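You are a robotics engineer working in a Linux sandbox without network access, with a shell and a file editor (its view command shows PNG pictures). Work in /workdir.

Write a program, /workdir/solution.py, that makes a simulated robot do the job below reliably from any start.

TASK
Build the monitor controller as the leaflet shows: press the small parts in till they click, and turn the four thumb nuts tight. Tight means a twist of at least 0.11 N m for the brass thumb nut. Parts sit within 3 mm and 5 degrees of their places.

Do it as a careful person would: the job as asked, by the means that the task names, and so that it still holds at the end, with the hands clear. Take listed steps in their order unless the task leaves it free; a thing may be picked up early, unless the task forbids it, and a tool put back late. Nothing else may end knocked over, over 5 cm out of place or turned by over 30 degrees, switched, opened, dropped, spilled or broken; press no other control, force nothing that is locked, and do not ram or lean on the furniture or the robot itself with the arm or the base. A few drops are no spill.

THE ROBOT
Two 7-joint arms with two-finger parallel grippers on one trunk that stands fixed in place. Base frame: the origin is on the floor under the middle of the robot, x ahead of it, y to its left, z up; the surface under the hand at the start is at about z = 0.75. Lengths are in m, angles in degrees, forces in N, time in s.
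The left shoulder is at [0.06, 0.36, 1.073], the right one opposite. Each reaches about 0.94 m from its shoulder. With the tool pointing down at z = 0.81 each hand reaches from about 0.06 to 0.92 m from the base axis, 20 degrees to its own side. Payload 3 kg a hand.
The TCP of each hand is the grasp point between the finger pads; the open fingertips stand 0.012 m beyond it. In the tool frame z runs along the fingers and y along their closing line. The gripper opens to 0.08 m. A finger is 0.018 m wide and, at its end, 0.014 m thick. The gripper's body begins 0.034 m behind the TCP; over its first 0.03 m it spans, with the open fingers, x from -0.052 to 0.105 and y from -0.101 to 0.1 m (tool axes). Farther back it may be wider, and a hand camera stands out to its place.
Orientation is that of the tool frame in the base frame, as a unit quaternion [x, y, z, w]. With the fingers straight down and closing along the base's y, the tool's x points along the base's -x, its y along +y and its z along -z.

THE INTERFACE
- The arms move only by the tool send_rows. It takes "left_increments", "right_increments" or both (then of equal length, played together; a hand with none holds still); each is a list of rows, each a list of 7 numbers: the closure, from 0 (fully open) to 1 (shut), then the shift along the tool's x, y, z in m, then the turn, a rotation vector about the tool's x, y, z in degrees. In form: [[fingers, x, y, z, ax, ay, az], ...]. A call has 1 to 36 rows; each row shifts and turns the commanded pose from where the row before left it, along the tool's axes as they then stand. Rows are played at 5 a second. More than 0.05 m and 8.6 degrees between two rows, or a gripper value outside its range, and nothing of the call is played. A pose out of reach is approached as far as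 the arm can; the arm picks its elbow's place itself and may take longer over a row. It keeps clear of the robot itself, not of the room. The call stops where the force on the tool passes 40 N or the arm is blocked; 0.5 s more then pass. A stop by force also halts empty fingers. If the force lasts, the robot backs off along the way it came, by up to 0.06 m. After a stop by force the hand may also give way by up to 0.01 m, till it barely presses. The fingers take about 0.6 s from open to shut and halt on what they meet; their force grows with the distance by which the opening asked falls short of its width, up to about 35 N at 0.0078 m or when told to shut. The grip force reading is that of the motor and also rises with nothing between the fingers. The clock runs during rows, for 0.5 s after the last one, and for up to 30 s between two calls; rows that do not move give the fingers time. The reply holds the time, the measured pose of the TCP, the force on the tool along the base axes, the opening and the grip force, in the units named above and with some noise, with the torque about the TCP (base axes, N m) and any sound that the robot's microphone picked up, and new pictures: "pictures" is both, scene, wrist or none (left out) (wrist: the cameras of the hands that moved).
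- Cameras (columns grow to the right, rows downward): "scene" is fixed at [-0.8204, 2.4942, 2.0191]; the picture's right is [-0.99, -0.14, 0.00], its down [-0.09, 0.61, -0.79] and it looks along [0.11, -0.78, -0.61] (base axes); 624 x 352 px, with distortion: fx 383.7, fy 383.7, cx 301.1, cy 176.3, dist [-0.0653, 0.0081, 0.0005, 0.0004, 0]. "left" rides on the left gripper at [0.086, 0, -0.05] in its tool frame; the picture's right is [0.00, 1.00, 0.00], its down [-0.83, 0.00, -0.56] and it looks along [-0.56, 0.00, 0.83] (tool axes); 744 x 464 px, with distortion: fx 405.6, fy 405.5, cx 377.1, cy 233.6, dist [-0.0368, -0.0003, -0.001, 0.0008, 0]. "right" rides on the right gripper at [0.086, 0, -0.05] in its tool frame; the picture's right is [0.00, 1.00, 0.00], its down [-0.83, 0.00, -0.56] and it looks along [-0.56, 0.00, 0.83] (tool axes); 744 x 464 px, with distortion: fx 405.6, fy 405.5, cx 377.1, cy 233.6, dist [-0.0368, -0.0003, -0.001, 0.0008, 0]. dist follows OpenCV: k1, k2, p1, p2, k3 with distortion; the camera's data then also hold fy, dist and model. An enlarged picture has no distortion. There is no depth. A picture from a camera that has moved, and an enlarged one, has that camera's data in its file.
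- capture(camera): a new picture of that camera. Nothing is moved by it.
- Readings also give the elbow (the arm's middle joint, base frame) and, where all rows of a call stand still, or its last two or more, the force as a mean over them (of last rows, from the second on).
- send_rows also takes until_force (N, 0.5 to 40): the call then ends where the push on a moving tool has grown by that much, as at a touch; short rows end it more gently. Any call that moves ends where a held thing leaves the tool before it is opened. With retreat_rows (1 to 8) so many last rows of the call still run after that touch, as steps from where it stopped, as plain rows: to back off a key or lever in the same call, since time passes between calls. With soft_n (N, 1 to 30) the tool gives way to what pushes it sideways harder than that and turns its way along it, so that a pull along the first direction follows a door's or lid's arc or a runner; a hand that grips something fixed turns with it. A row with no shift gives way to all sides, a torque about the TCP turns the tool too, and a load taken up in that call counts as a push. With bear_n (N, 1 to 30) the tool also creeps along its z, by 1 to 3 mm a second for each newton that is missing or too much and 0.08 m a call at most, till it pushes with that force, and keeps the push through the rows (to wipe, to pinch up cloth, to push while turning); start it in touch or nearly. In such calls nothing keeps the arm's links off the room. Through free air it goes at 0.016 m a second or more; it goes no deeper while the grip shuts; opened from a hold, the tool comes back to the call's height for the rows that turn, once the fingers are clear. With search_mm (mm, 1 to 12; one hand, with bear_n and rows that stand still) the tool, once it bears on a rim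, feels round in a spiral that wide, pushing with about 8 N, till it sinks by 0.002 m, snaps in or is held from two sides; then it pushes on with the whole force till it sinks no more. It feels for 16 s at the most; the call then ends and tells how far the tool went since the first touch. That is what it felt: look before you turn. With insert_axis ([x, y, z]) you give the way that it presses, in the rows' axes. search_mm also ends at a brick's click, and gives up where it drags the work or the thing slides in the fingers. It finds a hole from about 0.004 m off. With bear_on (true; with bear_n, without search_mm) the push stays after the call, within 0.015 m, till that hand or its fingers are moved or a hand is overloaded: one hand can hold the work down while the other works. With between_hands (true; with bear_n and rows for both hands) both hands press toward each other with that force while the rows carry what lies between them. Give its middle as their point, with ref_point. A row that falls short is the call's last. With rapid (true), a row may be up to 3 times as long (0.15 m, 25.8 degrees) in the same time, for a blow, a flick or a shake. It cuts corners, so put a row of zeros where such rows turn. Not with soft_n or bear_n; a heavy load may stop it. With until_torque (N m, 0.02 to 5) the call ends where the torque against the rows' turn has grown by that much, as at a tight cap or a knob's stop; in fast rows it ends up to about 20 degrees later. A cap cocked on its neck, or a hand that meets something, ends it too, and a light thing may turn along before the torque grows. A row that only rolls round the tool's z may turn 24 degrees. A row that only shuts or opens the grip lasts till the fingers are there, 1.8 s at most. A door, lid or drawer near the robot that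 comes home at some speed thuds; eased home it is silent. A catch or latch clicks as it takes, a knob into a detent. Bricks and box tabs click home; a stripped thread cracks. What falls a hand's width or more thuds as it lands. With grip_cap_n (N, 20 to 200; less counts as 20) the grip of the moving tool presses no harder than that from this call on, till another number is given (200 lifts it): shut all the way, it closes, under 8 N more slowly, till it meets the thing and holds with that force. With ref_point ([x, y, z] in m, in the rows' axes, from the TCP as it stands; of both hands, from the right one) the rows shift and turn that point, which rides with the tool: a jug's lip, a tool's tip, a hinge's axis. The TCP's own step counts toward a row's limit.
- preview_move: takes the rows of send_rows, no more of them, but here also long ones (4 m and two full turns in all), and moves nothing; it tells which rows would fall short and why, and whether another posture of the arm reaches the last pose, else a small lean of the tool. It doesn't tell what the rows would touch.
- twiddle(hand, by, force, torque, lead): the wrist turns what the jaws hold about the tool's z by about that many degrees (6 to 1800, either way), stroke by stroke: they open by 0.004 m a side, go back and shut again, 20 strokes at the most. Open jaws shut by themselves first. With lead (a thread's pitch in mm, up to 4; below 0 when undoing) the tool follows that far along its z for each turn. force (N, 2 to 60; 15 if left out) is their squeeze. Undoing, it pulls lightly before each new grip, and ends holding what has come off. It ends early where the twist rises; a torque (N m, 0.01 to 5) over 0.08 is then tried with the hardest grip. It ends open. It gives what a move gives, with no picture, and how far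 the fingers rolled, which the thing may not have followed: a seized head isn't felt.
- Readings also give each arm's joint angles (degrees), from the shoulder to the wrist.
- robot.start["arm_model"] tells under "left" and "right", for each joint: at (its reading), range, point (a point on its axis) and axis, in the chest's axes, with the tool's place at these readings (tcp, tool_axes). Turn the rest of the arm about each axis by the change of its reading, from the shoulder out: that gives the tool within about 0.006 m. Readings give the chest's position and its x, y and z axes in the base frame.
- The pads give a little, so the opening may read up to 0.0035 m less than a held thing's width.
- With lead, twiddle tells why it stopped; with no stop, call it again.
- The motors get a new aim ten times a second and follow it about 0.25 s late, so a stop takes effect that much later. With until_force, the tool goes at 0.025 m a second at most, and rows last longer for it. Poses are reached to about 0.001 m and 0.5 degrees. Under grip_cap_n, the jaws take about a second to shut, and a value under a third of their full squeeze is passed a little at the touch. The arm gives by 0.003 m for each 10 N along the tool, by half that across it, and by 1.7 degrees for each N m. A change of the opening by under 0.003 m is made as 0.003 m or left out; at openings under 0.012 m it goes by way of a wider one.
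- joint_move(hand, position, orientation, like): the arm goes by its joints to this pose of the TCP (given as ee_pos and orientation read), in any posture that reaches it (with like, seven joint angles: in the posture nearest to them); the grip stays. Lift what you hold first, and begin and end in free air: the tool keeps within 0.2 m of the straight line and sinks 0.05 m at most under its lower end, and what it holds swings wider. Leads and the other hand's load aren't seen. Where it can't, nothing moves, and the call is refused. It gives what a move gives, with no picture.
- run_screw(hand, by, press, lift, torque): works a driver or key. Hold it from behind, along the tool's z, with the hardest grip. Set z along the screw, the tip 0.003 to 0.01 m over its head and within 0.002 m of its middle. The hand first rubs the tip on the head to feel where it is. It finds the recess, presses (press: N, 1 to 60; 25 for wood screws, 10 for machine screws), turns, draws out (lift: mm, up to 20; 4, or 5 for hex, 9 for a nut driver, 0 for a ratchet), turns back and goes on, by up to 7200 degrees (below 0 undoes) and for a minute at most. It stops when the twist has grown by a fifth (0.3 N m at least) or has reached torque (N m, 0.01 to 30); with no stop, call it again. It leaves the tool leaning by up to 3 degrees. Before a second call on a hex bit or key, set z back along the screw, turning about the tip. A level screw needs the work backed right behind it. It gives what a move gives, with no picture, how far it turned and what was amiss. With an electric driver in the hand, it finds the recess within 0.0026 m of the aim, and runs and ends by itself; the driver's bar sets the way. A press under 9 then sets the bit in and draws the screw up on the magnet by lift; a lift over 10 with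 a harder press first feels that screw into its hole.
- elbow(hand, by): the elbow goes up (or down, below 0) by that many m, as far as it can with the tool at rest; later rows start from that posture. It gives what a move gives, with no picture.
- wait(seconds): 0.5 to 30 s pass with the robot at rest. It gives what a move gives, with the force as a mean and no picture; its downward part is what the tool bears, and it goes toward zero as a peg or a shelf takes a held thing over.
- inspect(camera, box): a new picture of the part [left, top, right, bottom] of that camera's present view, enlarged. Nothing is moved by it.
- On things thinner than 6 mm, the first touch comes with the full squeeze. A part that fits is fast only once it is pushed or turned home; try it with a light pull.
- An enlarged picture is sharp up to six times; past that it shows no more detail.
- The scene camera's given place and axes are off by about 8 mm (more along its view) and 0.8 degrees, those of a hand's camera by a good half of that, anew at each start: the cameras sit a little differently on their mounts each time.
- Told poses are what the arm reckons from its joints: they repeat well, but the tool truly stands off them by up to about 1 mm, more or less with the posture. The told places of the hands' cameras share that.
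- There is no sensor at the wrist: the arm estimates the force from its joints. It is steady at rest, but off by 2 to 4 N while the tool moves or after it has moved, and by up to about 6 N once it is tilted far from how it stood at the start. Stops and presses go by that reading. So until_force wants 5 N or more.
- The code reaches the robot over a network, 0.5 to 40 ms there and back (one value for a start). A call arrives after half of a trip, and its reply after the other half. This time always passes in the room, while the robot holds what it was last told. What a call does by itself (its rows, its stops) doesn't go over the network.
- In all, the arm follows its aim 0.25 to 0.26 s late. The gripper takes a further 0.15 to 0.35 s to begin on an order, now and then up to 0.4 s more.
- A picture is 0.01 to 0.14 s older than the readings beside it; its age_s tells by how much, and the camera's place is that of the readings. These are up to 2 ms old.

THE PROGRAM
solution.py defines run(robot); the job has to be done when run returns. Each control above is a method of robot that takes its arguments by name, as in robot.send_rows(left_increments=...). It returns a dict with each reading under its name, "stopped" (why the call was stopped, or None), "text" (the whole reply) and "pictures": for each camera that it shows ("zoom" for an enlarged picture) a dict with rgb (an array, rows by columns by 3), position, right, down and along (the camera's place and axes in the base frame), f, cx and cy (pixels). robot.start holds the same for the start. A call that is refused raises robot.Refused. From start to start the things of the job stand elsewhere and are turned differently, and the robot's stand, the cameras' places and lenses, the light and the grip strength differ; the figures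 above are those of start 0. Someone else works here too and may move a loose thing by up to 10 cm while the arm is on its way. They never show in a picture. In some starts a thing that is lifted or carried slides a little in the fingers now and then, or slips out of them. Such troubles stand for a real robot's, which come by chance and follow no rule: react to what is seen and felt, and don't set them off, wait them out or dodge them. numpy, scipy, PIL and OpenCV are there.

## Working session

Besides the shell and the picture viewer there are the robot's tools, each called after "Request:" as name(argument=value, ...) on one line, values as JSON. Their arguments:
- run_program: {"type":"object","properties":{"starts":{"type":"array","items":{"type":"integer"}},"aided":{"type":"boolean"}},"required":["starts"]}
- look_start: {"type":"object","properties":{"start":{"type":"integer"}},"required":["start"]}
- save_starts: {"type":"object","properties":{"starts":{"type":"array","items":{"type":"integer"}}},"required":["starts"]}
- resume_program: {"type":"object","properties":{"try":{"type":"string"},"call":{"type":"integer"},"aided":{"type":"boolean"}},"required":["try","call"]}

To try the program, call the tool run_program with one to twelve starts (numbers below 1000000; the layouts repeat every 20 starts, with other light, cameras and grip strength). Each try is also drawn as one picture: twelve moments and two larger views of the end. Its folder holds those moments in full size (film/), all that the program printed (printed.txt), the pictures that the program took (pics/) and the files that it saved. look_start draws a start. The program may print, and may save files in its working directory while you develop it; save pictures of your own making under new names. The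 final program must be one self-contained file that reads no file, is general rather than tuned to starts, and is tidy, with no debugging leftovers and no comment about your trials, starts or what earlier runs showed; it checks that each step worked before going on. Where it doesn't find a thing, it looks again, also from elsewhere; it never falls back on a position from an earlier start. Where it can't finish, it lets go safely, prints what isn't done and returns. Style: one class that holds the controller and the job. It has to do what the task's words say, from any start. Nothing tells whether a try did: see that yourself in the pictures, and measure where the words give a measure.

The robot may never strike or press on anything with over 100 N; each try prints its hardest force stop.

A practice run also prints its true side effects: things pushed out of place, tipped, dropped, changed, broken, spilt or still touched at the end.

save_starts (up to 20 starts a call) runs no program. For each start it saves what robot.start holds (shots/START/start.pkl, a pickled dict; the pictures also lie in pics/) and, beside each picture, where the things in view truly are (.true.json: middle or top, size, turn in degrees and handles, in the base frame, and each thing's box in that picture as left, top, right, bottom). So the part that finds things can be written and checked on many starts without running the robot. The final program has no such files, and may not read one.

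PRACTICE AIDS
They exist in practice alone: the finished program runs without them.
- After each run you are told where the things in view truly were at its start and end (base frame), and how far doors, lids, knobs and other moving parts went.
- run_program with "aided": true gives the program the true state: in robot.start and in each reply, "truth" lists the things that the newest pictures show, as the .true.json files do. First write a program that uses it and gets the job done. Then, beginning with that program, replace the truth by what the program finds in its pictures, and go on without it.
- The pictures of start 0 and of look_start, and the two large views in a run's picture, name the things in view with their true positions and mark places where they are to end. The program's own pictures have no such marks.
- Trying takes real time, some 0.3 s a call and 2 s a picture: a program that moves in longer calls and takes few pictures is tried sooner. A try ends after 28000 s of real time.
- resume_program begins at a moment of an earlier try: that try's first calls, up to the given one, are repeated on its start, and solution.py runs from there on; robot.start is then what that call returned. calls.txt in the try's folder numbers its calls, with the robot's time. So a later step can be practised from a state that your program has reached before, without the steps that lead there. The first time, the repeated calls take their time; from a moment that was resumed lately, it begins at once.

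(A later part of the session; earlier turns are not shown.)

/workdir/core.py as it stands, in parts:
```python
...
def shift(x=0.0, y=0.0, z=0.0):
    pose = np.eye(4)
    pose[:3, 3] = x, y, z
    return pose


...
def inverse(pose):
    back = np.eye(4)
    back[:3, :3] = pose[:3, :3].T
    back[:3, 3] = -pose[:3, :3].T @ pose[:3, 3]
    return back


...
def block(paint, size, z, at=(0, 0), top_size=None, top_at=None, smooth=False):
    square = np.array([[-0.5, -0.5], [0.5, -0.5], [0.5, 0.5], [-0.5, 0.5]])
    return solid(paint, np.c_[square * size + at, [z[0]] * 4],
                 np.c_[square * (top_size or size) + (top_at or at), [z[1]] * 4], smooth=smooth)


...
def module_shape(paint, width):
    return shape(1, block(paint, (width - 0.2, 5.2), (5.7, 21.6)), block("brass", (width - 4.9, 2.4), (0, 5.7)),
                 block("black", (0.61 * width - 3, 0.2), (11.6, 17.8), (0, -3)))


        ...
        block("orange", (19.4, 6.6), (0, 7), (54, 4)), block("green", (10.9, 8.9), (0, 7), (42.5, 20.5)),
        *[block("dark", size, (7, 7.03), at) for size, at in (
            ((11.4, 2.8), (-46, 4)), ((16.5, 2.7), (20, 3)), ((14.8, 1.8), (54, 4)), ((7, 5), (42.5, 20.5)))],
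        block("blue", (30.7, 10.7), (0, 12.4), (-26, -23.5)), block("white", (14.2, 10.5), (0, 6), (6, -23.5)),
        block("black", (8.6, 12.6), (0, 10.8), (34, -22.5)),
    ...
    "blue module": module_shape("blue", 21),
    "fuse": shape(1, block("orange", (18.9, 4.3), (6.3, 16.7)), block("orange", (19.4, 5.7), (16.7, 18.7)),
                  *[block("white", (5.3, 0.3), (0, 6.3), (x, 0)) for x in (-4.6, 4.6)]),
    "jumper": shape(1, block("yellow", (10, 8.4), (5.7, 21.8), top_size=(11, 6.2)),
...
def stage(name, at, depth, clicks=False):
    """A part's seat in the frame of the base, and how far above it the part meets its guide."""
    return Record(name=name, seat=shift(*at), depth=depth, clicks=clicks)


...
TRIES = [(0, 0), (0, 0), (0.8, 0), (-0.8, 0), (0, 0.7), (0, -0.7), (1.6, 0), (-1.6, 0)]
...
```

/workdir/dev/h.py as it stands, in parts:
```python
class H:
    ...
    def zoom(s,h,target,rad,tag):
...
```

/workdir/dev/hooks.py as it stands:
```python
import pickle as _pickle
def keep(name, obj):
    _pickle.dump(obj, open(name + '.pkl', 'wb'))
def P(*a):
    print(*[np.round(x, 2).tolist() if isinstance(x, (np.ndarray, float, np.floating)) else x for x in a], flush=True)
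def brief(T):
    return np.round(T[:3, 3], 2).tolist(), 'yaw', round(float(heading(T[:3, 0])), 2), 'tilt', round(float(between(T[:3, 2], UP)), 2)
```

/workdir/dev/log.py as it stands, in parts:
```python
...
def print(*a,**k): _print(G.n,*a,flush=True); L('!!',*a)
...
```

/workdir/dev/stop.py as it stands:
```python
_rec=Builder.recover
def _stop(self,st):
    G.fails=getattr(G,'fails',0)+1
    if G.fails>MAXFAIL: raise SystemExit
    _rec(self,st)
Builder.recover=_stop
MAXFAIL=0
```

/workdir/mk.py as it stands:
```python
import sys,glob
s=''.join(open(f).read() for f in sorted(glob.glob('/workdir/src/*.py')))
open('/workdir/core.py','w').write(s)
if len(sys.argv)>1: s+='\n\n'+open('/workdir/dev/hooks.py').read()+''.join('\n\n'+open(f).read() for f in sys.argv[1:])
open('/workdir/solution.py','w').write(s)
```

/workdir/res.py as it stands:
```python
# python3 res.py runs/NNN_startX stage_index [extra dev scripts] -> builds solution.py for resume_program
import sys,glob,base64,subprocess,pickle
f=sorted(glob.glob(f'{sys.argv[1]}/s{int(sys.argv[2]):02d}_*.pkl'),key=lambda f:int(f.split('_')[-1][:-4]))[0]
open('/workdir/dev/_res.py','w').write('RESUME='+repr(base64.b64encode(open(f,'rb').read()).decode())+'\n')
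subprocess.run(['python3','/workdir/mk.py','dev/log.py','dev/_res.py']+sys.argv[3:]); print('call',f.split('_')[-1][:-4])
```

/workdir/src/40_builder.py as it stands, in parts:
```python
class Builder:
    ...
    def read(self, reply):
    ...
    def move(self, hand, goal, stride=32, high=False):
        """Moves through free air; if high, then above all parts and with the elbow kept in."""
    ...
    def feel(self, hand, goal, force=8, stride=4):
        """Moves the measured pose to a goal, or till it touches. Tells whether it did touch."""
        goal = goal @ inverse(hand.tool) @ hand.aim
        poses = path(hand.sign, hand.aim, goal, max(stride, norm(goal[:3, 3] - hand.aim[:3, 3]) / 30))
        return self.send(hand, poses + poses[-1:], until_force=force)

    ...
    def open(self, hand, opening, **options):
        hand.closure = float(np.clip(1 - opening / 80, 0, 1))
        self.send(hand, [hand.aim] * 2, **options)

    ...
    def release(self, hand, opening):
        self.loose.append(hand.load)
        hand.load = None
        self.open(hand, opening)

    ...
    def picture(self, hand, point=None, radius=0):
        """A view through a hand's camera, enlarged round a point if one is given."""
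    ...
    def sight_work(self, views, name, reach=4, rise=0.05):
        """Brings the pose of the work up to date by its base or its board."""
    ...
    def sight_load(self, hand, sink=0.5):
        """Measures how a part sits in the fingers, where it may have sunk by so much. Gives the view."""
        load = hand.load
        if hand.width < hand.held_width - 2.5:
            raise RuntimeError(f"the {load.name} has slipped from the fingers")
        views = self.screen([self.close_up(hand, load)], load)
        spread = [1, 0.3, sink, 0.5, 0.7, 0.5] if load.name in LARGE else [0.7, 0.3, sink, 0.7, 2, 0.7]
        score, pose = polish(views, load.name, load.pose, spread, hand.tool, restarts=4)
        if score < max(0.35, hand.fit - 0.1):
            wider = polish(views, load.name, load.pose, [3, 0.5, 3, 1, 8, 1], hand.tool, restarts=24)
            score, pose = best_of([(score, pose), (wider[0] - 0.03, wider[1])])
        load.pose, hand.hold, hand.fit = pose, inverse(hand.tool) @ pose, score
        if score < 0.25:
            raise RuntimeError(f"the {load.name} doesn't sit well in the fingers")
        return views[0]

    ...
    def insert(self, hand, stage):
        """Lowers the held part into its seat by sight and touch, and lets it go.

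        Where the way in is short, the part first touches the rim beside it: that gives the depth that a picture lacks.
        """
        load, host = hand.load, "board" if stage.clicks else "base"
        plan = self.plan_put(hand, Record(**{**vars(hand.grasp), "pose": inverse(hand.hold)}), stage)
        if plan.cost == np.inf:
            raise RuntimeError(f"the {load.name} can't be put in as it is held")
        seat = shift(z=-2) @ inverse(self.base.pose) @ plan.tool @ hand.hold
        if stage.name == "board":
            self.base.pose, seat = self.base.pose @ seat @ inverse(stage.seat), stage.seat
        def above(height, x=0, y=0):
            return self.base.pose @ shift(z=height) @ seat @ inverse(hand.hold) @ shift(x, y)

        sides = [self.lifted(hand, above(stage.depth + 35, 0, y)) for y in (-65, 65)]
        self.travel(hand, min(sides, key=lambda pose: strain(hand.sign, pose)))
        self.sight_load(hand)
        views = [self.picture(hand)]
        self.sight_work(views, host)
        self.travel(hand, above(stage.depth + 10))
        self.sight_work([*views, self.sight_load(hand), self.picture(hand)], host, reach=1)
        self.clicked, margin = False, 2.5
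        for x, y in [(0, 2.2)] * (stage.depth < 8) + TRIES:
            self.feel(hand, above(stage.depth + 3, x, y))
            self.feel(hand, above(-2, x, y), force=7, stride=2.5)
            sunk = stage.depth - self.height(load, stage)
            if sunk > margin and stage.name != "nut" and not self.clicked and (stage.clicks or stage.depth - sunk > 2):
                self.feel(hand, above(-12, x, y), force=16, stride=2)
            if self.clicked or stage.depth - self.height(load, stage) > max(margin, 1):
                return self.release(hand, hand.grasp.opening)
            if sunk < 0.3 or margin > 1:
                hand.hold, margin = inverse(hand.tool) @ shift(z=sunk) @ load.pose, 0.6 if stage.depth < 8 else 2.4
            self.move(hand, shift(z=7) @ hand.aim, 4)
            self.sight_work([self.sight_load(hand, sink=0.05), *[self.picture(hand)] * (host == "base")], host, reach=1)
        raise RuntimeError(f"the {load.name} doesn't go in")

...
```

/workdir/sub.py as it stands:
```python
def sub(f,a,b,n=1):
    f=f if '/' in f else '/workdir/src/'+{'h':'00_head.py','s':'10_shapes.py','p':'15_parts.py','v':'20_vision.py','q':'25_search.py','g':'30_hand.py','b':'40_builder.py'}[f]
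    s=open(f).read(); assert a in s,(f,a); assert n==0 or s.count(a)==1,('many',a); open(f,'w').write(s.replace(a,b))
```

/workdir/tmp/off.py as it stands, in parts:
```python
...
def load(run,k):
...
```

View /workdir/tmp/v.png

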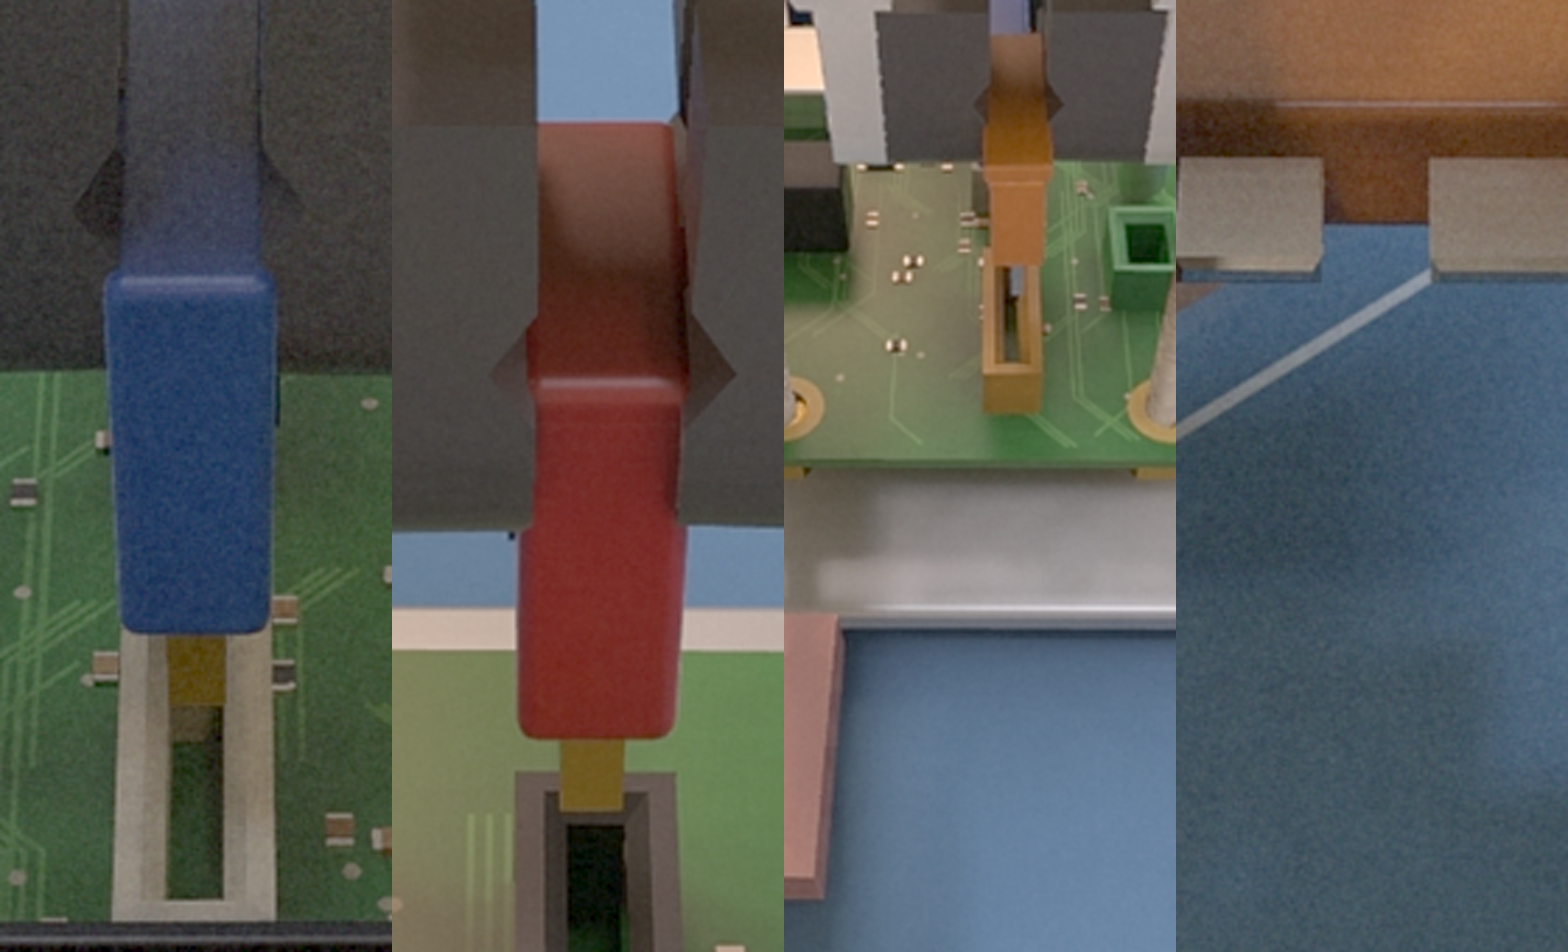

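```bash
cd /workdir && python3 - <<'EOF'
from sub import sub
sub('p','''        *[block("dark", size, (7, 7.03), at) for size, at in (
            ((11.4, 2.8), (-46, 4)), ((16.5, 2.7), (20, 3)), ((14.8, 1.8), (54, 4)), ((7, 5), (42.5, 20.5)))],
''','')
sub('p','(width - 0.2, 5.2)','(width - 0.2, 5.9)'); sub('p','(11.6, 17.8), (0, -3)','(11.6, 17.8), (0, -3.1)')
sub('p','(18.9, 4.3)','(18.9, 4.9)'); sub('p','(19.4, 5.7)','(19.5, 5.8)'); sub('p','(5.3, 0.3)','(5.3, 1.2)')
sub('b','[3, 0.5, 3, 1, 8, 1]','[3, 0.5, 6 * sink, 1, 8, 1]')
s=open('src/40_builder.py').read()
def repl(start,end,new):
    global s
    a=s.index(start); b=s.index(end,a); s=s[:a]+new+s[b:]
repl('        self.clicked, margin = False','        raise RuntimeError(f"the {load.name} doesn\'t go in")','''        self.clicked = False
        for x, y in TRIES:
            self.feel(hand, above(stage.depth + 3, x, y))
            self.feel(hand, above(-2, x, y), force=7, stride=2.5)
            touched = self.height(load, stage)
            if stage.clicks:
                self.feel(hand, above(-14, x, y), force=32, stride=1.5)
            elif stage.name != "nut" and 2 < touched < stage.depth - 2.5:
                self.feel(hand, above(-6, x, y), force=14, stride=2.5)
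            height = self.height(load, stage)
            if self.clicked or height < max(touched - 1.5, stage.depth - (1.3 if stage.name == "nut" else 2.5)):
                return self.release(hand, hand.grasp.opening)
            hand.hold = inverse(hand.tool) @ shift(z=stage.depth - height) @ load.pose
            self.move(hand, shift(z=8) @ hand.aim, 4)
            self.sight_work([self.sight_load(hand, sink=0.05), self.picture(hand)], host, reach=1)
''')
s=s.replace("Where the way in is short, the part first touches the rim beside it: that gives the depth that a picture lacks.","If it lands on the rim instead, that touch gives the depth which a single picture lacks.")
open('src/40_builder.py','w').write(s)
EOF
python3 res.py runs/028_start7 3 dev/stop.py
```

```text
call 95
```

Request:
resume_program(try="runs/028_start7", call=95, aided=true)

```text
start 7: the program ran to its end; ended at 411 s after 177 calls; force stops 0; side effects: ct fuse is still touched; picture: runs/035_start7/film.png
truly, at the start (base frame, m): steel controller base middle [0.599, -0.001, 0.784], turned -90.0 degrees; green controller board middle [0.481, 0.002, 0.764], turned -115.0 degrees; white spacer middle [0.619, 0.417, 0.764], turned -129.0 degrees; white spacer middle [0.566, 0.426, 0.764], turned -112.0 degrees; white spacer middle [0.746, 0.258, 0.771], turned 70.0 degrees; white spacer middle [0.658, 0.138, 0.771], turned 43.0 degrees; clear cover middle [0.616, 0.26, 0.767], turned -90.0 degrees; black heat sink middle [0.486, 0.115, 0.766], turned 43.0 degrees; blue audio module middle [0.626, -0.124, 0.76], turned 161.0 degrees; orange fuse middle [0.731, 0.041, 0.76], turned 43.0 degrees; brass thumb nut middle [0.755, -0.154, 0.763], turned 131.0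 degrees; brass thumb nut middle [0.535, -0.199, 0.763], turned 12.0 degrees; brass thumb nut middle [0.643, -0.195, 0.763], turned -15.0 degrees; brass thumb nut middle [0.69, -0.266, 0.763], turned -117.0 degrees; blue kit board middle [0.598, 0.045, 0.758], turned -90.0 degrees
truly, at the end (base frame, m): steel controller base middle [0.6, -0.001, 0.784], turned -89.0 degrees; green controller board middle [0.6, -0.001, 0.783], turned -90.0 degrees; white spacer middle [0.619, 0.417, 0.764], turned -129.0 degrees; white spacer middle [0.566, 0.426, 0.764], turned -112.0 degrees; white spacer middle [0.746, 0.258, 0.771], turned 70.0 degrees; white spacer middle [0.658, 0.138, 0.771], turned 43.0 degrees; clear cover middle [0.616, 0.26, 0.767], turned -90.0 degrees; black heat sink middle [0.603, 0.011, 0.788], turned 90.0 degrees; blue audio module middle [0.603, -0.021, 0.791], turned 90.0 degrees; orange fuse middle [0.604, -0.054, 0.796], turned 90.0 degrees; blue kit board middle [0.598, 0.045, 0.758], turned -90.0 degrees; leaflet middle [0.89, 0.04, 0.883], turned -90.0 degrees
272 Trouble with the fuse: the board has moved
 272 END built 4 of 15 sim 410.8 real 302
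```

```bash
cd /workdir && grep -v 'take\|study\|held\|elbow' runs/035_start7/log.txt | cut -c1-190
```

```text
  95 ===== blue module 3 sim 0 real 0
 111 sight_load blue module 0.66 (622.9,-136.3,785.7 y-19.4 t91.6) moved [0.1, 0.0, 0.2] [-0.1, -0.2, 0.0] truth[0.5, 1.2, -0.6] y161.0 t90
 115 sight_load blue module 0.6 (498.4,0.4,888.0 y-0.2 t52.1) moved [-0.1, 0.0, 0.1] [-0.1, -0.1, -0.0] truth[-0.3, 0.1, -0.7] y-180.0 t51
 121 hand_over blue module 0.57 (498.4,0.6,886.7 y0.1 t52.1) moved [-0.3, 0.7, -0.4] [0.1, -0.0, 0.2] truth[-0.3, -0.1, 0.5] y-180.0 t51
 127 insert left width 4.9
 132 sight_load blue module 0.56 (537.9,-20.8,830.7 y-89.6 t0.8) moved [-0.4, 0.1, -0.2] [-0.4, 0.5, 0.0] truth[0.4, -0.1, 0.5] y90.0 t1
 133 sight_work board 0.62 (600.4,-0.6,773.1 y-89.7 t0.1) moved [0.8, -0.3, 0.0] [-0.0, -0.0, -0.2] truth[-0.4, 0.6, 0.5] y-90.0 t0
 136 sight_load blue module 0.49 (603.4,-19.9,789.1 y-90.1 t0.1) moved [-0.0, -0.0, -0.0] [-0.0, -0.1, 0.0] truth[-0.2, -0.1, 0.1] y90.0 t0
 137 sight_work board 0.64 (600.2,-0.6,773.2 y-89.7 t0.1) moved [-0.2, -0.0, 0.0] [-0.0, -0.0, -0.0] truth[-0.2, 0.7, 0.4] y-90.0 t0
 139 feel insert touch left [0.1, -0.0, 6.7] F [-1.7, 1.9, 0.5] h 4.7
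 140 heard snap
 140 feel insert touch left [0.6, -0.7, 13.0] F [-1.2, 2.0, 2.1] h -1.0
 141   in (604,-21,799 y-90 lean1) True
 142 ===== red module 4 sim 222.4 real 83
 161 sight_load red module 0.63 (504.2,-262.3,784.0 y154.5 t89.7) moved [-0.2, -0.1, 0.2] [-0.0, 0.1, -0.1] truth[-0.6, 1.1, -0.2] y-26.0 t90
 167 feel set_down touch left [0.9, 0.2, 1.0] F [-0.7, -1.1, 0.2] 
 169 set down (499,-6,798 y90 lean0)
 189 sight_load red module 0.67 (499.1,11.2,784.8 y-179.9 t90.8) moved [-0.3, 0.0, -0.2] [-0.1, 0.4, 0.1] truth[-0.1, 0.6, 0.2] y0.0 t90
 192 sight_load red module 0.53 (497.6,0.3,888.2 y179.7 t52.2) moved [0.0, -0.0, -0.0] [-0.0, 0.0, 0.1] truth[-0.4, 0.2, 0.1] y0.0 t52
 192 sight_load red module 0.53 (497.5,0.5,888.2 y179.7 t52.2) moved [0.2, -0.0, -0.1] [-0.0, 0.1, 0.2] truth[-0.4, 0.0, 0.1] y0.0 t52
 198 hand_over red module 0.67 (497.7,1.2,887.8 y179.8 t51.6) moved [0.2, 0.7, 0.2] [-0.5, -0.4, 0.4] truth[-0.6, -0.7, -0.6] y0.0 t52
 204 insert right width 4.9
 209 sight_load red module 0.62 (540.9,45.6,831.8 y-89.7 t0.6) moved [-0.6, 0.1, -0.3] [0.0, 0.5, 0.1] truth[0.2, 0.3, 1.4] y90.0 t1
 210 sight_work board 0.59 (600.2,-1.0,773.2 y-89.5 t0.1) moved [0.0, -0.4, -0.0] [-0.0, 0.0, 0.2] truth[-0.2, 0.0, 0.4] y-90.0 t0
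 213 sight_load red module 0.56 (605.6,44.7,790.2 y-89.8 t0.2) moved [-0.1, 0.0, 0.0] [0.0, 0.1, 0.1] truth[-0.5, 0.2, 1.0] y90.0 t0
 214 sight_work board 0.54 (600.5,-1.6,773.1 y-89.5 t0.1) moved [0.3, -0.6, -0.0] [-0.0, 0.0, -0.0] truth[-0.5, 0.6, 0.5] y-90.0 t0
 216 feel insert touch left [0.4, 0.4, 6.1] F [-0.4, 0.2, 0.4] h 4.1
 217 heard snap
 217 feel insert free left [0.4, 0.8, 13.3] F [-5.5, -5.5, 24.4] h -0.7
 218   in (605,45,800 y90 lean1) True
 219 ===== fuse 5 sim 338.3 real 213
 222 ELBOW OUT right [-0.048, -0.471, 1.361]
 240 sight_load fuse 0.6 (724.3,47.8,783.9 y-136.4 t87.5) moved [-0.2, 0.1, -0.1] [-0.0, -0.1, -0.0] truth[0.3, -0.0, -0.3] y44.0 t87
 244 sight_load fuse 0.55 (498.8,1.6,887.8 y179.8 t52.9) moved [-0.1, -0.0, 0.0] [0.0, 0.6, 0.0] truth[-0.1, 0.1, -0.4] y0.0 t52
 249 hand_over fuse 0.62 (499.0,1.5,888.7 y-179.7 t52.7) moved [0.2, -0.2, 0.9] [-0.2, -0.2, 0.5] truth[-0.3, 0.1, -0.4] y0.0 t52
 256 insert right width 4.9
 261 sight_load fuse 0.57 (541.7,-55.7,832.4 y90.7 t1.0) moved [0.0, -0.2, 0.0] [0.6, -0.1, -0.1] truth[-0.6, 0.8, 0.2] y91.0 t2
 262 sight_work board 0.61 (600.6,-1.0,773.1 y-89.6 t0.1) moved [0.1, 0.6, -0.0] [-0.0, 0.0, -0.0] truth[0.4, 1.1, 0.5] y-90.0 t0
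 265 sight_load fuse 0.65 (606.7,-54.5,790.5 y90.6 t0.6) moved [0.0, -0.0, 0.0] [0.5, 0.2, -0.0] truth[0.4, 1.5, 0.2] y90.0 t1
 266 sight_work board 0.56 (600.7,-1.1,773.1 y-89.4 t0.1) moved [0.1, -0.1, -0.0] [0.0, 0.0, 0.1] truth[0.3, 1.1, 0.5] y-90.0 t0
 268 feel insert touch left [0.2, -0.1, 7.3] F [-1.3, -2.3, -0.7] h 5.3
 269 feel insert touch left [1.0, 0.1, 18.6] F [-0.2, -1.0, 1.2] h 4.6
 271 sight_load fuse 0.49 (604.5,-56.2,787.6 y90.3 t1.7) moved [1.0, 0.3, -0.0] [-1.3, -1.1, 0.1] truth[-0.7, 2.4, -0.9] y90.0 t3
 271 sight_load fuse 0.5 (604.6,-55.9,787.3 y89.3 t1.8) moved [0.7, 0.1, 0.3] [-1.6, -1.0, 1.1] truth[-0.8, 2.1, -0.6] y90.0 t3
 272 sight_work board 0.22 (600.7,-1.3,773.1 y-89.6 t0.1) moved [0.0, -0.2, -0.0] [0.0, 0.0, -0.1] truth[-0.7, 0.3, 4.5] y-90.0 t4
 272 sight_work board 0.23 (601.1,2.3,773.1 y-88.3 t0.1) moved [0.4, 3.4, -0.0] [0.0, -0.0, 1.1] truth[-1.1, -3.3, 4.5] y-90.0 t4
 272 !! Trouble with the fuse: the board has moved
 272 END built 4 of 15 sim 410.8 real 302
```

```bash
cd /workdir && cat > dev/t4.py <<'EOF'
def run(robot):
    import json
    def show(tag,r):
        t=[(x['name'][:12],x['centre'],x['tilt']) for x in r.get('truth') or [] if 'fuse' in x['name'] or 'green' in x['name']]
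        print(tag,np.round(np.array(r['right_ee_pos'])*1000,1),r['right_contact_force'],r['right_wrist_torque'],r['right_width'],r.get('heard'),(r['stopped'] or '')[:40],t)
    show('start',robot.start)
    p=robot.inspect(camera='right',box=[272,100,472,225])
    for k in range(7):
        show('push',robot.send_rows(right_increments=[[1,0,0,.002,0,0,0],[1,0,0,0,0,0,0],[1,0,0,0,0,0,0]]))
    p=robot.inspect(camera='right',box=[272,100,472,225])
    r=robot.send_rows(right_increments=[[1,0,0,0,0,0,0]],pictures='wrist'); show('end',r)
EOF
python3 mk.py dev/t4.py; grep -n "^26[5-9]\|^27" runs/035_start7/calls.txt
```

```text
27:27 59.6 s send_rows
265:265 403.5 s inspect
266:266 403.6 s inspect
267:267 405.0 s send_rows
268:268 406.6 s send_rows
269:269 409.5 s send_rows
270:270 410.8 s send_rows
271:271 410.8 s inspect
272:272 411.3 s inspect
```

Request:
resume_program(try="runs/035_start7", call=268, aided=true)

```text
start 7: the program ran to its end; ended at 415 s after 10 calls; force stops 0; side effects: ct fuse is still touched; picture: runs/036_start7/film.png
truly, at the start (base frame, m): steel controller base middle [0.599, -0.001, 0.784], turned -90.0 degrees; green controller board middle [0.481, 0.002, 0.764], turned -115.0 degrees; white spacer middle [0.619, 0.417, 0.764], turned -129.0 degrees; white spacer middle [0.566, 0.426, 0.764], turned -112.0 degrees; white spacer middle [0.746, 0.258, 0.771], turned 70.0 degrees; white spacer middle [0.658, 0.138, 0.771], turned 43.0 degrees; clear cover middle [0.616, 0.26, 0.767], turned -90.0 degrees; black heat sink middle [0.486, 0.115, 0.766], turned 43.0 degrees; blue audio module middle [0.626, -0.124, 0.76], turned 161.0 degrees; orange fuse middle [0.731, 0.041, 0.76], turned 43.0 degrees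; brass thumb nut middle [0.755, -0.154, 0.763], turned 131.0 degrees; brass thumb nut middle [0.535, -0.199, 0.763], turned 12.0 degrees; brass thumb nut middle [0.643, -0.195, 0.763], turned -15.0 degrees; brass thumb nut middle [0.69, -0.266, 0.763], turned -117.0 degrees; blue kit board middle [0.598, 0.045, 0.758], turned -90.0 degrees
truly, at the end (base frame, m): steel controller base middle [0.6, -0.001, 0.784], turned -89.0 degrees; green controller board middle [0.601, 0.0, 0.779], turned -89.0 degrees; white spacer middle [0.619, 0.417, 0.764], turned -129.0 degrees; white spacer middle [0.566, 0.426, 0.764], turned -112.0 degrees; white spacer middle [0.746, 0.258, 0.771], turned 70.0 degrees; white spacer middle [0.658, 0.138, 0.771], turned 43.0 degrees; clear cover middle [0.616, 0.26, 0.767], turned -90.0 degrees; black heat sink middle [0.604, 0.012, 0.784], turned 91.0 degrees; blue audio module middle [0.604, -0.021, 0.786], turned 90.0 degrees; orange fuse middle [0.606, -0.054, 0.789], turned 90.0 degrees; blue kit board middle [0.598, 0.045, 0.758], turned -90.0 degrees; leaflet middle [0.89, 0.04, 0.883], turned -90.0 degrees
start [605.5 -49.8 802.1] [-1.3, -2.3, -0.7] [0.17, 0.04, -0.13] 0.0049 None stopped in row 5 (right hand): the force [('green contro', [0.601, -0.001, 0.779], 0), ('orange fuse', [0.605, -0.054, 0.789], 1)]
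push [605.6 -49.8 802.1] [-2.5, -2.9, 3.3] [0.14, 0.06, -0.13] 0.0049 None  [('green contro', [0.601, -0.001, 0.779], 0), ('orange fuse', [0.605, -0.054, 0.789], 1)]
push [605.7 -49.7 802.1] [-4.2, -3.9, 7.3] [0.13, 0.08, -0.13] 0.0049 None  [('green contro', [0.601, -0.001, 0.779], 0), ('orange fuse', [0.606, -0.054, 0.789], 1)]
push [605.7 -49.7 802.1] [-3.5, -4.5, 10.8] [0.1, 0.08, -0.13] 0.0049 None  [('green contro', [0.601, -0.001, 0.779], 0), ('orange fuse', [0.606, -0.054, 0.789], 1)]
push [605.8 -49.7 802.1] [-4.8, -5.4, 14.6] [0.08, 0.1, -0.13] 0.0049 None  [('green contro', [0.601, -0.001, 0.779], 0), ('orange fuse', [0.606, -0.054, 0.789], 1)]
push [606.7 -49.7 801.9] [-3.4, -7.8, 19.2] [0.28, 0.18, -0.08] 0.0049 None  [('green contro', [0.601, -0.001, 0.779], 0), ('orange fuse', [0.606, -0.054, 0.789], 3)]
push [606.9 -49.7 801.8] [-4.0, -8.5, 23.4] [0.25, 0.23, -0.08] 0.0049 None  [('green contro', [0.601, 0.0, 0.779], 0), ('orange fuse', [0.606, -0.054, 0.789], 4)]
push [607.1 -49.6 801.7] [-5.7, -9.4, 27.7] [0.23, 0.28, -0.08] 0.0049 None  [('green contro', [0.601, 0.0, 0.779], 0), ('orange fuse', [0.606, -0.054, 0.789], 4)]
end [607.2 -49.6 801.6] [-5.5, -9.3, 27.4] [0.24, 0.27, -0.11] 0.0049 None  [('green contro', [0.601, 0.0, 0.779], 0), ('orange fuse', [0.606, -0.054, 0.789], 5)]
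```

```bash
cd /workdir && ls runs/036_start7/pics; python3 - <<'EOF'
import cv2,numpy as np,json,glob
fs=sorted(glob.glob('runs/036_start7/pics/*zoom.png'))
cv2.imwrite('tmp/v.png',np.hstack([(255*(cv2.rotate(cv2.imread(f),cv2.ROTATE_180)/255.)**.7).astype(np.uint8) for f in fs]))
EOF
```

```text
310_zoom.json
310_zoom.png
318_zoom.json
318_zoom.png
319_right.json
319_right.png
```

View /workdir/tmp/v.png

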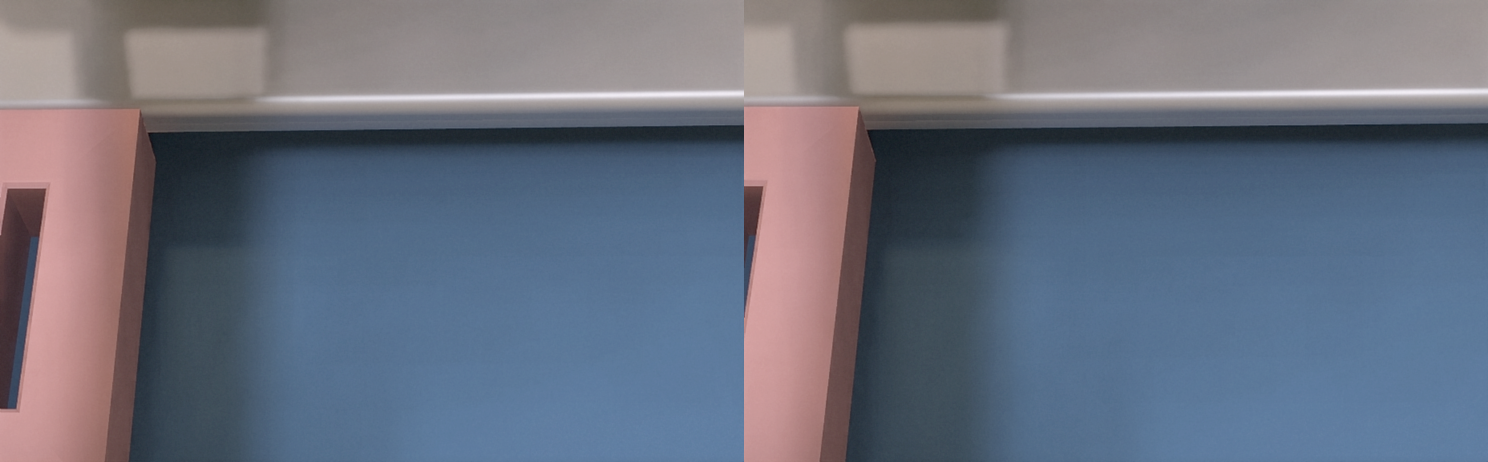

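```bash
cd /workdir && python3 - <<'EOF'
import cv2,numpy as np,json,glob
im=cv2.rotate(cv2.imread('runs/036_start7/pics/319_right.png'),cv2.ROTATE_180)
cv2.imwrite('tmp/v.png',cv2.resize((255*(im[130:330,230:530]/255.)**.7).astype(np.uint8),None,fx=3.5,fy=3.5,interpolation=cv2.INTER_CUBIC))
EOF
```

```text
(no output)
```

View /workdir/tmp/v.png

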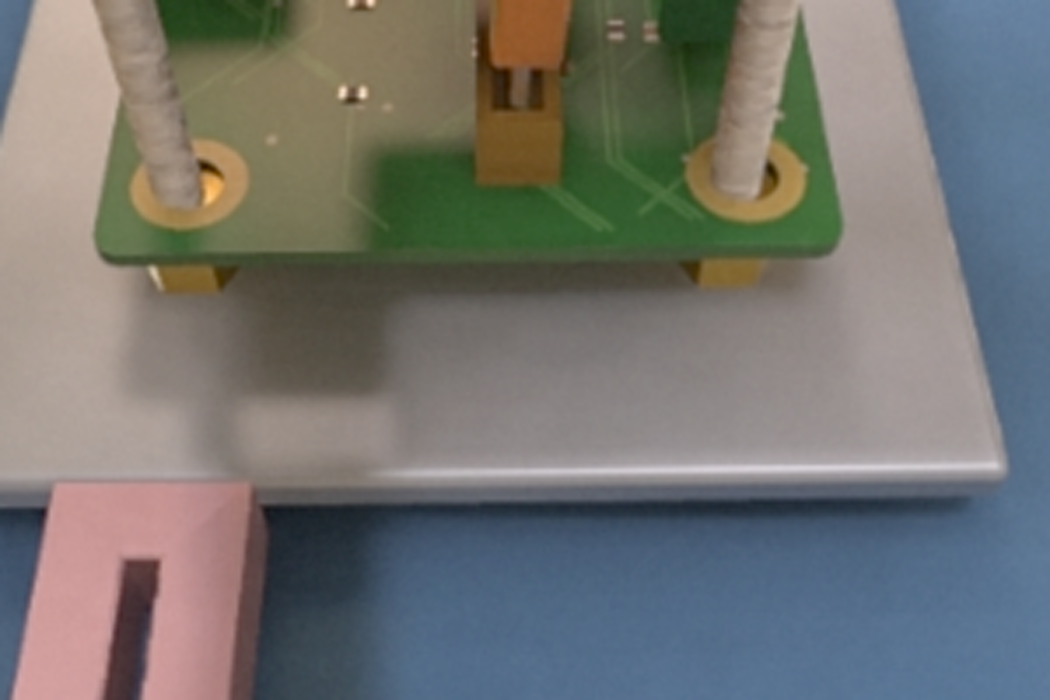

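```bash
cd /workdir && cat > dev/t4.py <<'EOF'
def run(robot):
    def show(tag,r):
        t=[(x['name'][:6],x['centre'],x['tilt']) for x in r.get('truth') or [] if 'fuse' in x['name']]
        print(tag,np.round(np.array(r['right_ee_pos'])*1000,1),r['right_contact_force'],r['right_width'],r.get('heard'),(r['stopped'] or '')[:40],t)
    Z=lambda c:[c,0,0,0,0,0,0]
    show('open',robot.send_rows(right_increments=[Z(.84)]*3))
    show('up',robot.send_rows(right_increments=[[.84,0,0,-.006,0,0,0]]*2+[[.84,.005,0,0,0,0,0],Z(1),Z(1),Z(1),Z(1)],pictures='wrist'))
    show('touch',robot.send_rows(right_increments=[[1,0,0,.002,0,0,0]]*6,until_force=6))
    for k in range(9):
        show('push',robot.send_rows(right_increments=[[1,0,0,.0025,0,0,0],Z(1),Z(1)]))
EOF
python3 mk.py dev/t4.py
```

```text
(no output)
```

Request:
resume_program(try="runs/035_start7", call=268, aided=true)

```text
start 7: the program ran to its end; ended at 422 s after 12 calls; force stops 0; side effects: ct fuse is still touched; picture: runs/037_start7/film.png
truly, at the start (base frame, m): steel controller base middle [0.599, -0.001, 0.784], turned -90.0 degrees; green controller board middle [0.481, 0.002, 0.764], turned -115.0 degrees; white spacer middle [0.619, 0.417, 0.764], turned -129.0 degrees; white spacer middle [0.566, 0.426, 0.764], turned -112.0 degrees; white spacer middle [0.746, 0.258, 0.771], turned 70.0 degrees; white spacer middle [0.658, 0.138, 0.771], turned 43.0 degrees; clear cover middle [0.616, 0.26, 0.767], turned -90.0 degrees; black heat sink middle [0.486, 0.115, 0.766], turned 43.0 degrees; blue audio module middle [0.626, -0.124, 0.76], turned 161.0 degrees; orange fuse middle [0.731, 0.041, 0.76], turned 43.0 degrees; brass thumb nut middle [0.755, -0.154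, 0.763], turned 131.0 degrees; brass thumb nut middle [0.535, -0.199, 0.763], turned 12.0 degrees; brass thumb nut middle [0.643, -0.195, 0.763], turned -15.0 degrees; brass thumb nut middle [0.69, -0.266, 0.763], turned -117.0 degrees; blue kit board middle [0.598, 0.045, 0.758], turned -90.0 degrees
truly, at the end (base frame, m): steel controller base middle [0.6, -0.001, 0.784], turned -90.0 degrees; green controller board middle [0.601, -0.002, 0.779], turned -90.0 degrees; white spacer middle [0.619, 0.417, 0.764], turned -129.0 degrees; white spacer middle [0.566, 0.426, 0.764], turned -112.0 degrees; white spacer middle [0.746, 0.258, 0.771], turned 70.0 degrees; white spacer middle [0.658, 0.138, 0.771], turned 43.0 degrees; clear cover middle [0.616, 0.26, 0.767], turned -90.0 degrees; black heat sink middle [0.604, 0.01, 0.784], turned 90.0 degrees; red firmware module middle [0.605, 0.044, 0.786], turned 90.0 degrees; blue audio module middle [0.604, -0.022, 0.786], turned 90.0 degrees; orange fuse middle [0.606, -0.056, 0.784], turned 91.0 degrees; blue kit board middle [0.598, 0.045, 0.758], turned -90.0 degrees; leaflet middle [0.89, 0.04, 0.883], turned -90.0 degrees
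open [605.5 -49.8 802.1] [-1.2, -1.6, -1.0] 0.013 None  [('orange', [0.605, -0.058, 0.788], 25)]
up [605.8 -55.2 814.5] [-0.1, -0.9, -1.3] 0.0 None  [('orange', [0.605, -0.058, 0.788], 25)]
touch [605.9 -54.1 811.8] [-0.6, -1.5, -0.1] 0.0 None stopped in row 4 (right hand): the force [('orange', [0.605, -0.058, 0.788], 23)]
push [606.2 -54.5 811.7] [-1.0, -0.9, 3.2] 0.0 None  [('orange', [0.605, -0.058, 0.788], 23)]
push [606.1 -53.2 810.9] [-0.6, 0.3, 8.2] 0.0 None  [('orange', [0.605, -0.058, 0.788], 19)]
push [606.1 -52.8 810.4] [-0.9, 1.5, 10.2] 0.0 None  [('orange', [0.605, -0.057, 0.787], 18)]
push [606.1 -51.5 809.5] [-2.4, 1.9, 14.2] 0.0 None  [('orange', [0.605, -0.057, 0.787], 14)]
push [606.  -49.8 807. ] [0.1, 7.1, 11.3] 0.0 None  [('orange', [0.605, -0.057, 0.786], 6)]
push [606.8 -49.6 805.2] [-0.3, 6.2, 14.1] 0.0 snap  [('orange', [0.605, -0.056, 0.784], 4)]
push [606.7 -49.3 804.8] [-1.0, 6.5, 17.2] 0.0 None  [('orange', [0.605, -0.056, 0.784], 3)]
push [606.9 -49.1 804.4] [-2.7, 5.6, 23.0] 0.0 None  [('orange', [0.606, -0.056, 0.784], 4)]
push [607.  -49.1 804.3] [-4.6, 4.2, 27.5] 0.0 None  [('orange', [0.606, -0.056, 0.784], 4)]
```

```bash
cd /workdir && cat > dev/t4.py <<'EOF'
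def run(robot):
    def show(tag,r):
        t=[(x['name'][:3],x['centre'],x['tilt']) for x in r.get('truth') or [] if 'fuse' in x['name'] or 'green' in x['name']]
        print(tag,np.round(np.array(r['right_ee_pos'])*1000,1),r['right_contact_force'],r.get('heard'),(r['stopped'] or '')[:40],t)
    Z=lambda c:[c,0,0,0,0,0,0]
    show('look',robot.send_rows(right_increments=[Z(1)],pictures='wrist'))
    show('load',robot.send_rows(right_increments=[[1,0,0,.004,0,0,0]]*2+[Z(1)]))
    for dx,dy in ((-1.5,0),(3,0),(-4.5,0),(6,0),(-3,0),(0,2),(0,-4),(0,2)):
        show((dx,dy),robot.send_rows(right_increments=[[1,dx/2000,dy/2000,0,0,0,0]]*2+[Z(1)]))
    show('push',robot.send_rows(right_increments=[[1,0,0,.002,0,0,0]]*4+[Z(1)]))
EOF
python3 mk.py dev/t4.py
```

```text
(no output)
```

Request:
resume_program(try="runs/035_start7", call=268, aided=true)

```text
start 7: the program ran to its end; ended at 419 s after 11 calls; force stops 0; side effects: ct fuse is still touched; picture: runs/038_start7/film.png
truly, at the start (base frame, m): steel controller base middle [0.599, -0.001, 0.784], turned -90.0 degrees; green controller board middle [0.481, 0.002, 0.764], turned -115.0 degrees; white spacer middle [0.619, 0.417, 0.764], turned -129.0 degrees; white spacer middle [0.566, 0.426, 0.764], turned -112.0 degrees; white spacer middle [0.746, 0.258, 0.771], turned 70.0 degrees; white spacer middle [0.658, 0.138, 0.771], turned 43.0 degrees; clear cover middle [0.616, 0.26, 0.767], turned -90.0 degrees; black heat sink middle [0.486, 0.115, 0.766], turned 43.0 degrees; blue audio module middle [0.626, -0.124, 0.76], turned 161.0 degrees; orange fuse middle [0.731, 0.041, 0.76], turned 43.0 degrees; brass thumb nut middle [0.755, -0.154, 0.763], turned 131.0 degrees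; brass thumb nut middle [0.535, -0.199, 0.763], turned 12.0 degrees; brass thumb nut middle [0.643, -0.195, 0.763], turned -15.0 degrees; brass thumb nut middle [0.69, -0.266, 0.763], turned -117.0 degrees; blue kit board middle [0.598, 0.045, 0.758], turned -90.0 degrees
truly, at the end (base frame, m): steel controller base middle [0.6, -0.001, 0.784], turned -89.0 degrees; green controller board middle [0.601, 0.0, 0.779], turned -89.0 degrees; white spacer middle [0.619, 0.417, 0.764], turned -129.0 degrees; white spacer middle [0.566, 0.426, 0.764], turned -112.0 degrees; white spacer middle [0.746, 0.258, 0.771], turned 70.0 degrees; white spacer middle [0.658, 0.138, 0.771], turned 43.0 degrees; clear cover middle [0.616, 0.26, 0.767], turned -90.0 degrees; black heat sink middle [0.604, 0.012, 0.784], turned 91.0 degrees; red firmware module middle [0.605, 0.046, 0.786], turned 90.0 degrees; blue audio module middle [0.604, -0.02, 0.786], turned 90.0 degrees; orange fuse middle [0.606, -0.054, 0.784], turned 90.0 degrees; blue kit board middle [0.598, 0.045, 0.758], turned -90.0 degrees; leaflet middle [0.89, 0.04, 0.883], turned -90.0 degrees
look [605.5 -49.8 802.1] [-1.2, -2.2, -1.0] None  [('gre', [0.601, -0.001, 0.779], 0), ('ora', [0.605, -0.054, 0.789], 1)]
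load [605.8 -49.8 802.1] [-4.8, -5.6, 14.6] None  [('gre', [0.601, -0.001, 0.779], 0), ('ora', [0.606, -0.054, 0.789], 1)]
(-1.5, 0) [606.4 -49.5 802.1] [-4.1, -6.2, 15.6] None  [('gre', [0.601, -0.001, 0.779], 0), ('ora', [0.606, -0.054, 0.789], 3)]
(3, 0) [606.6 -49.7 801.9] [-4.3, -0.3, 14.2] None  [('gre', [0.601, -0.001, 0.779], 0), ('ora', [0.606, -0.054, 0.789], 3)]
(-4.5, 0) [606.8 -49.1 801.8] [-3.2, -7.5, 15.8] None  [('gre', [0.601, 0.0, 0.779], 0), ('ora', [0.606, -0.054, 0.789], 4)]
(6, 0) [606.7 -50.  800.1] [-1.4, 2.4, 8.4] None  [('gre', [0.601, 0.0, 0.779], 0), ('ora', [0.606, -0.054, 0.787], 3)]
(-3, 0) [606.7 -49.9 800.1] [-0.9, -3.3, 9.6] None  [('gre', [0.601, 0.0, 0.779], 0), ('ora', [0.606, -0.054, 0.787], 3)]
(0, 2) [605.9 -50.1 799.9] [1.0, -3.7, 8.7] None  [('gre', [0.601, 0.0, 0.779], 0), ('ora', [0.606, -0.054, 0.787], 1)]
(0, -4) [606.6 -49.7 799.9] [-6.8, -4.1, 12.6] None  [('gre', [0.601, 0.0, 0.779], 0), ('ora', [0.606, -0.054, 0.787], 3)]
(0, 2) [606.5 -49.7 799.9] [-2.9, -3.7, 10.0] None  [('gre', [0.601, 0.0, 0.779], 0), ('ora', [0.606, -0.054, 0.787], 3)]
push [606.4 -49.5 796.7] [-6.1, -5.3, 22.4] snap  [('gre', [0.601, 0.0, 0.779], 0), ('ora', [0.606, -0.054, 0.784], 3)]
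```

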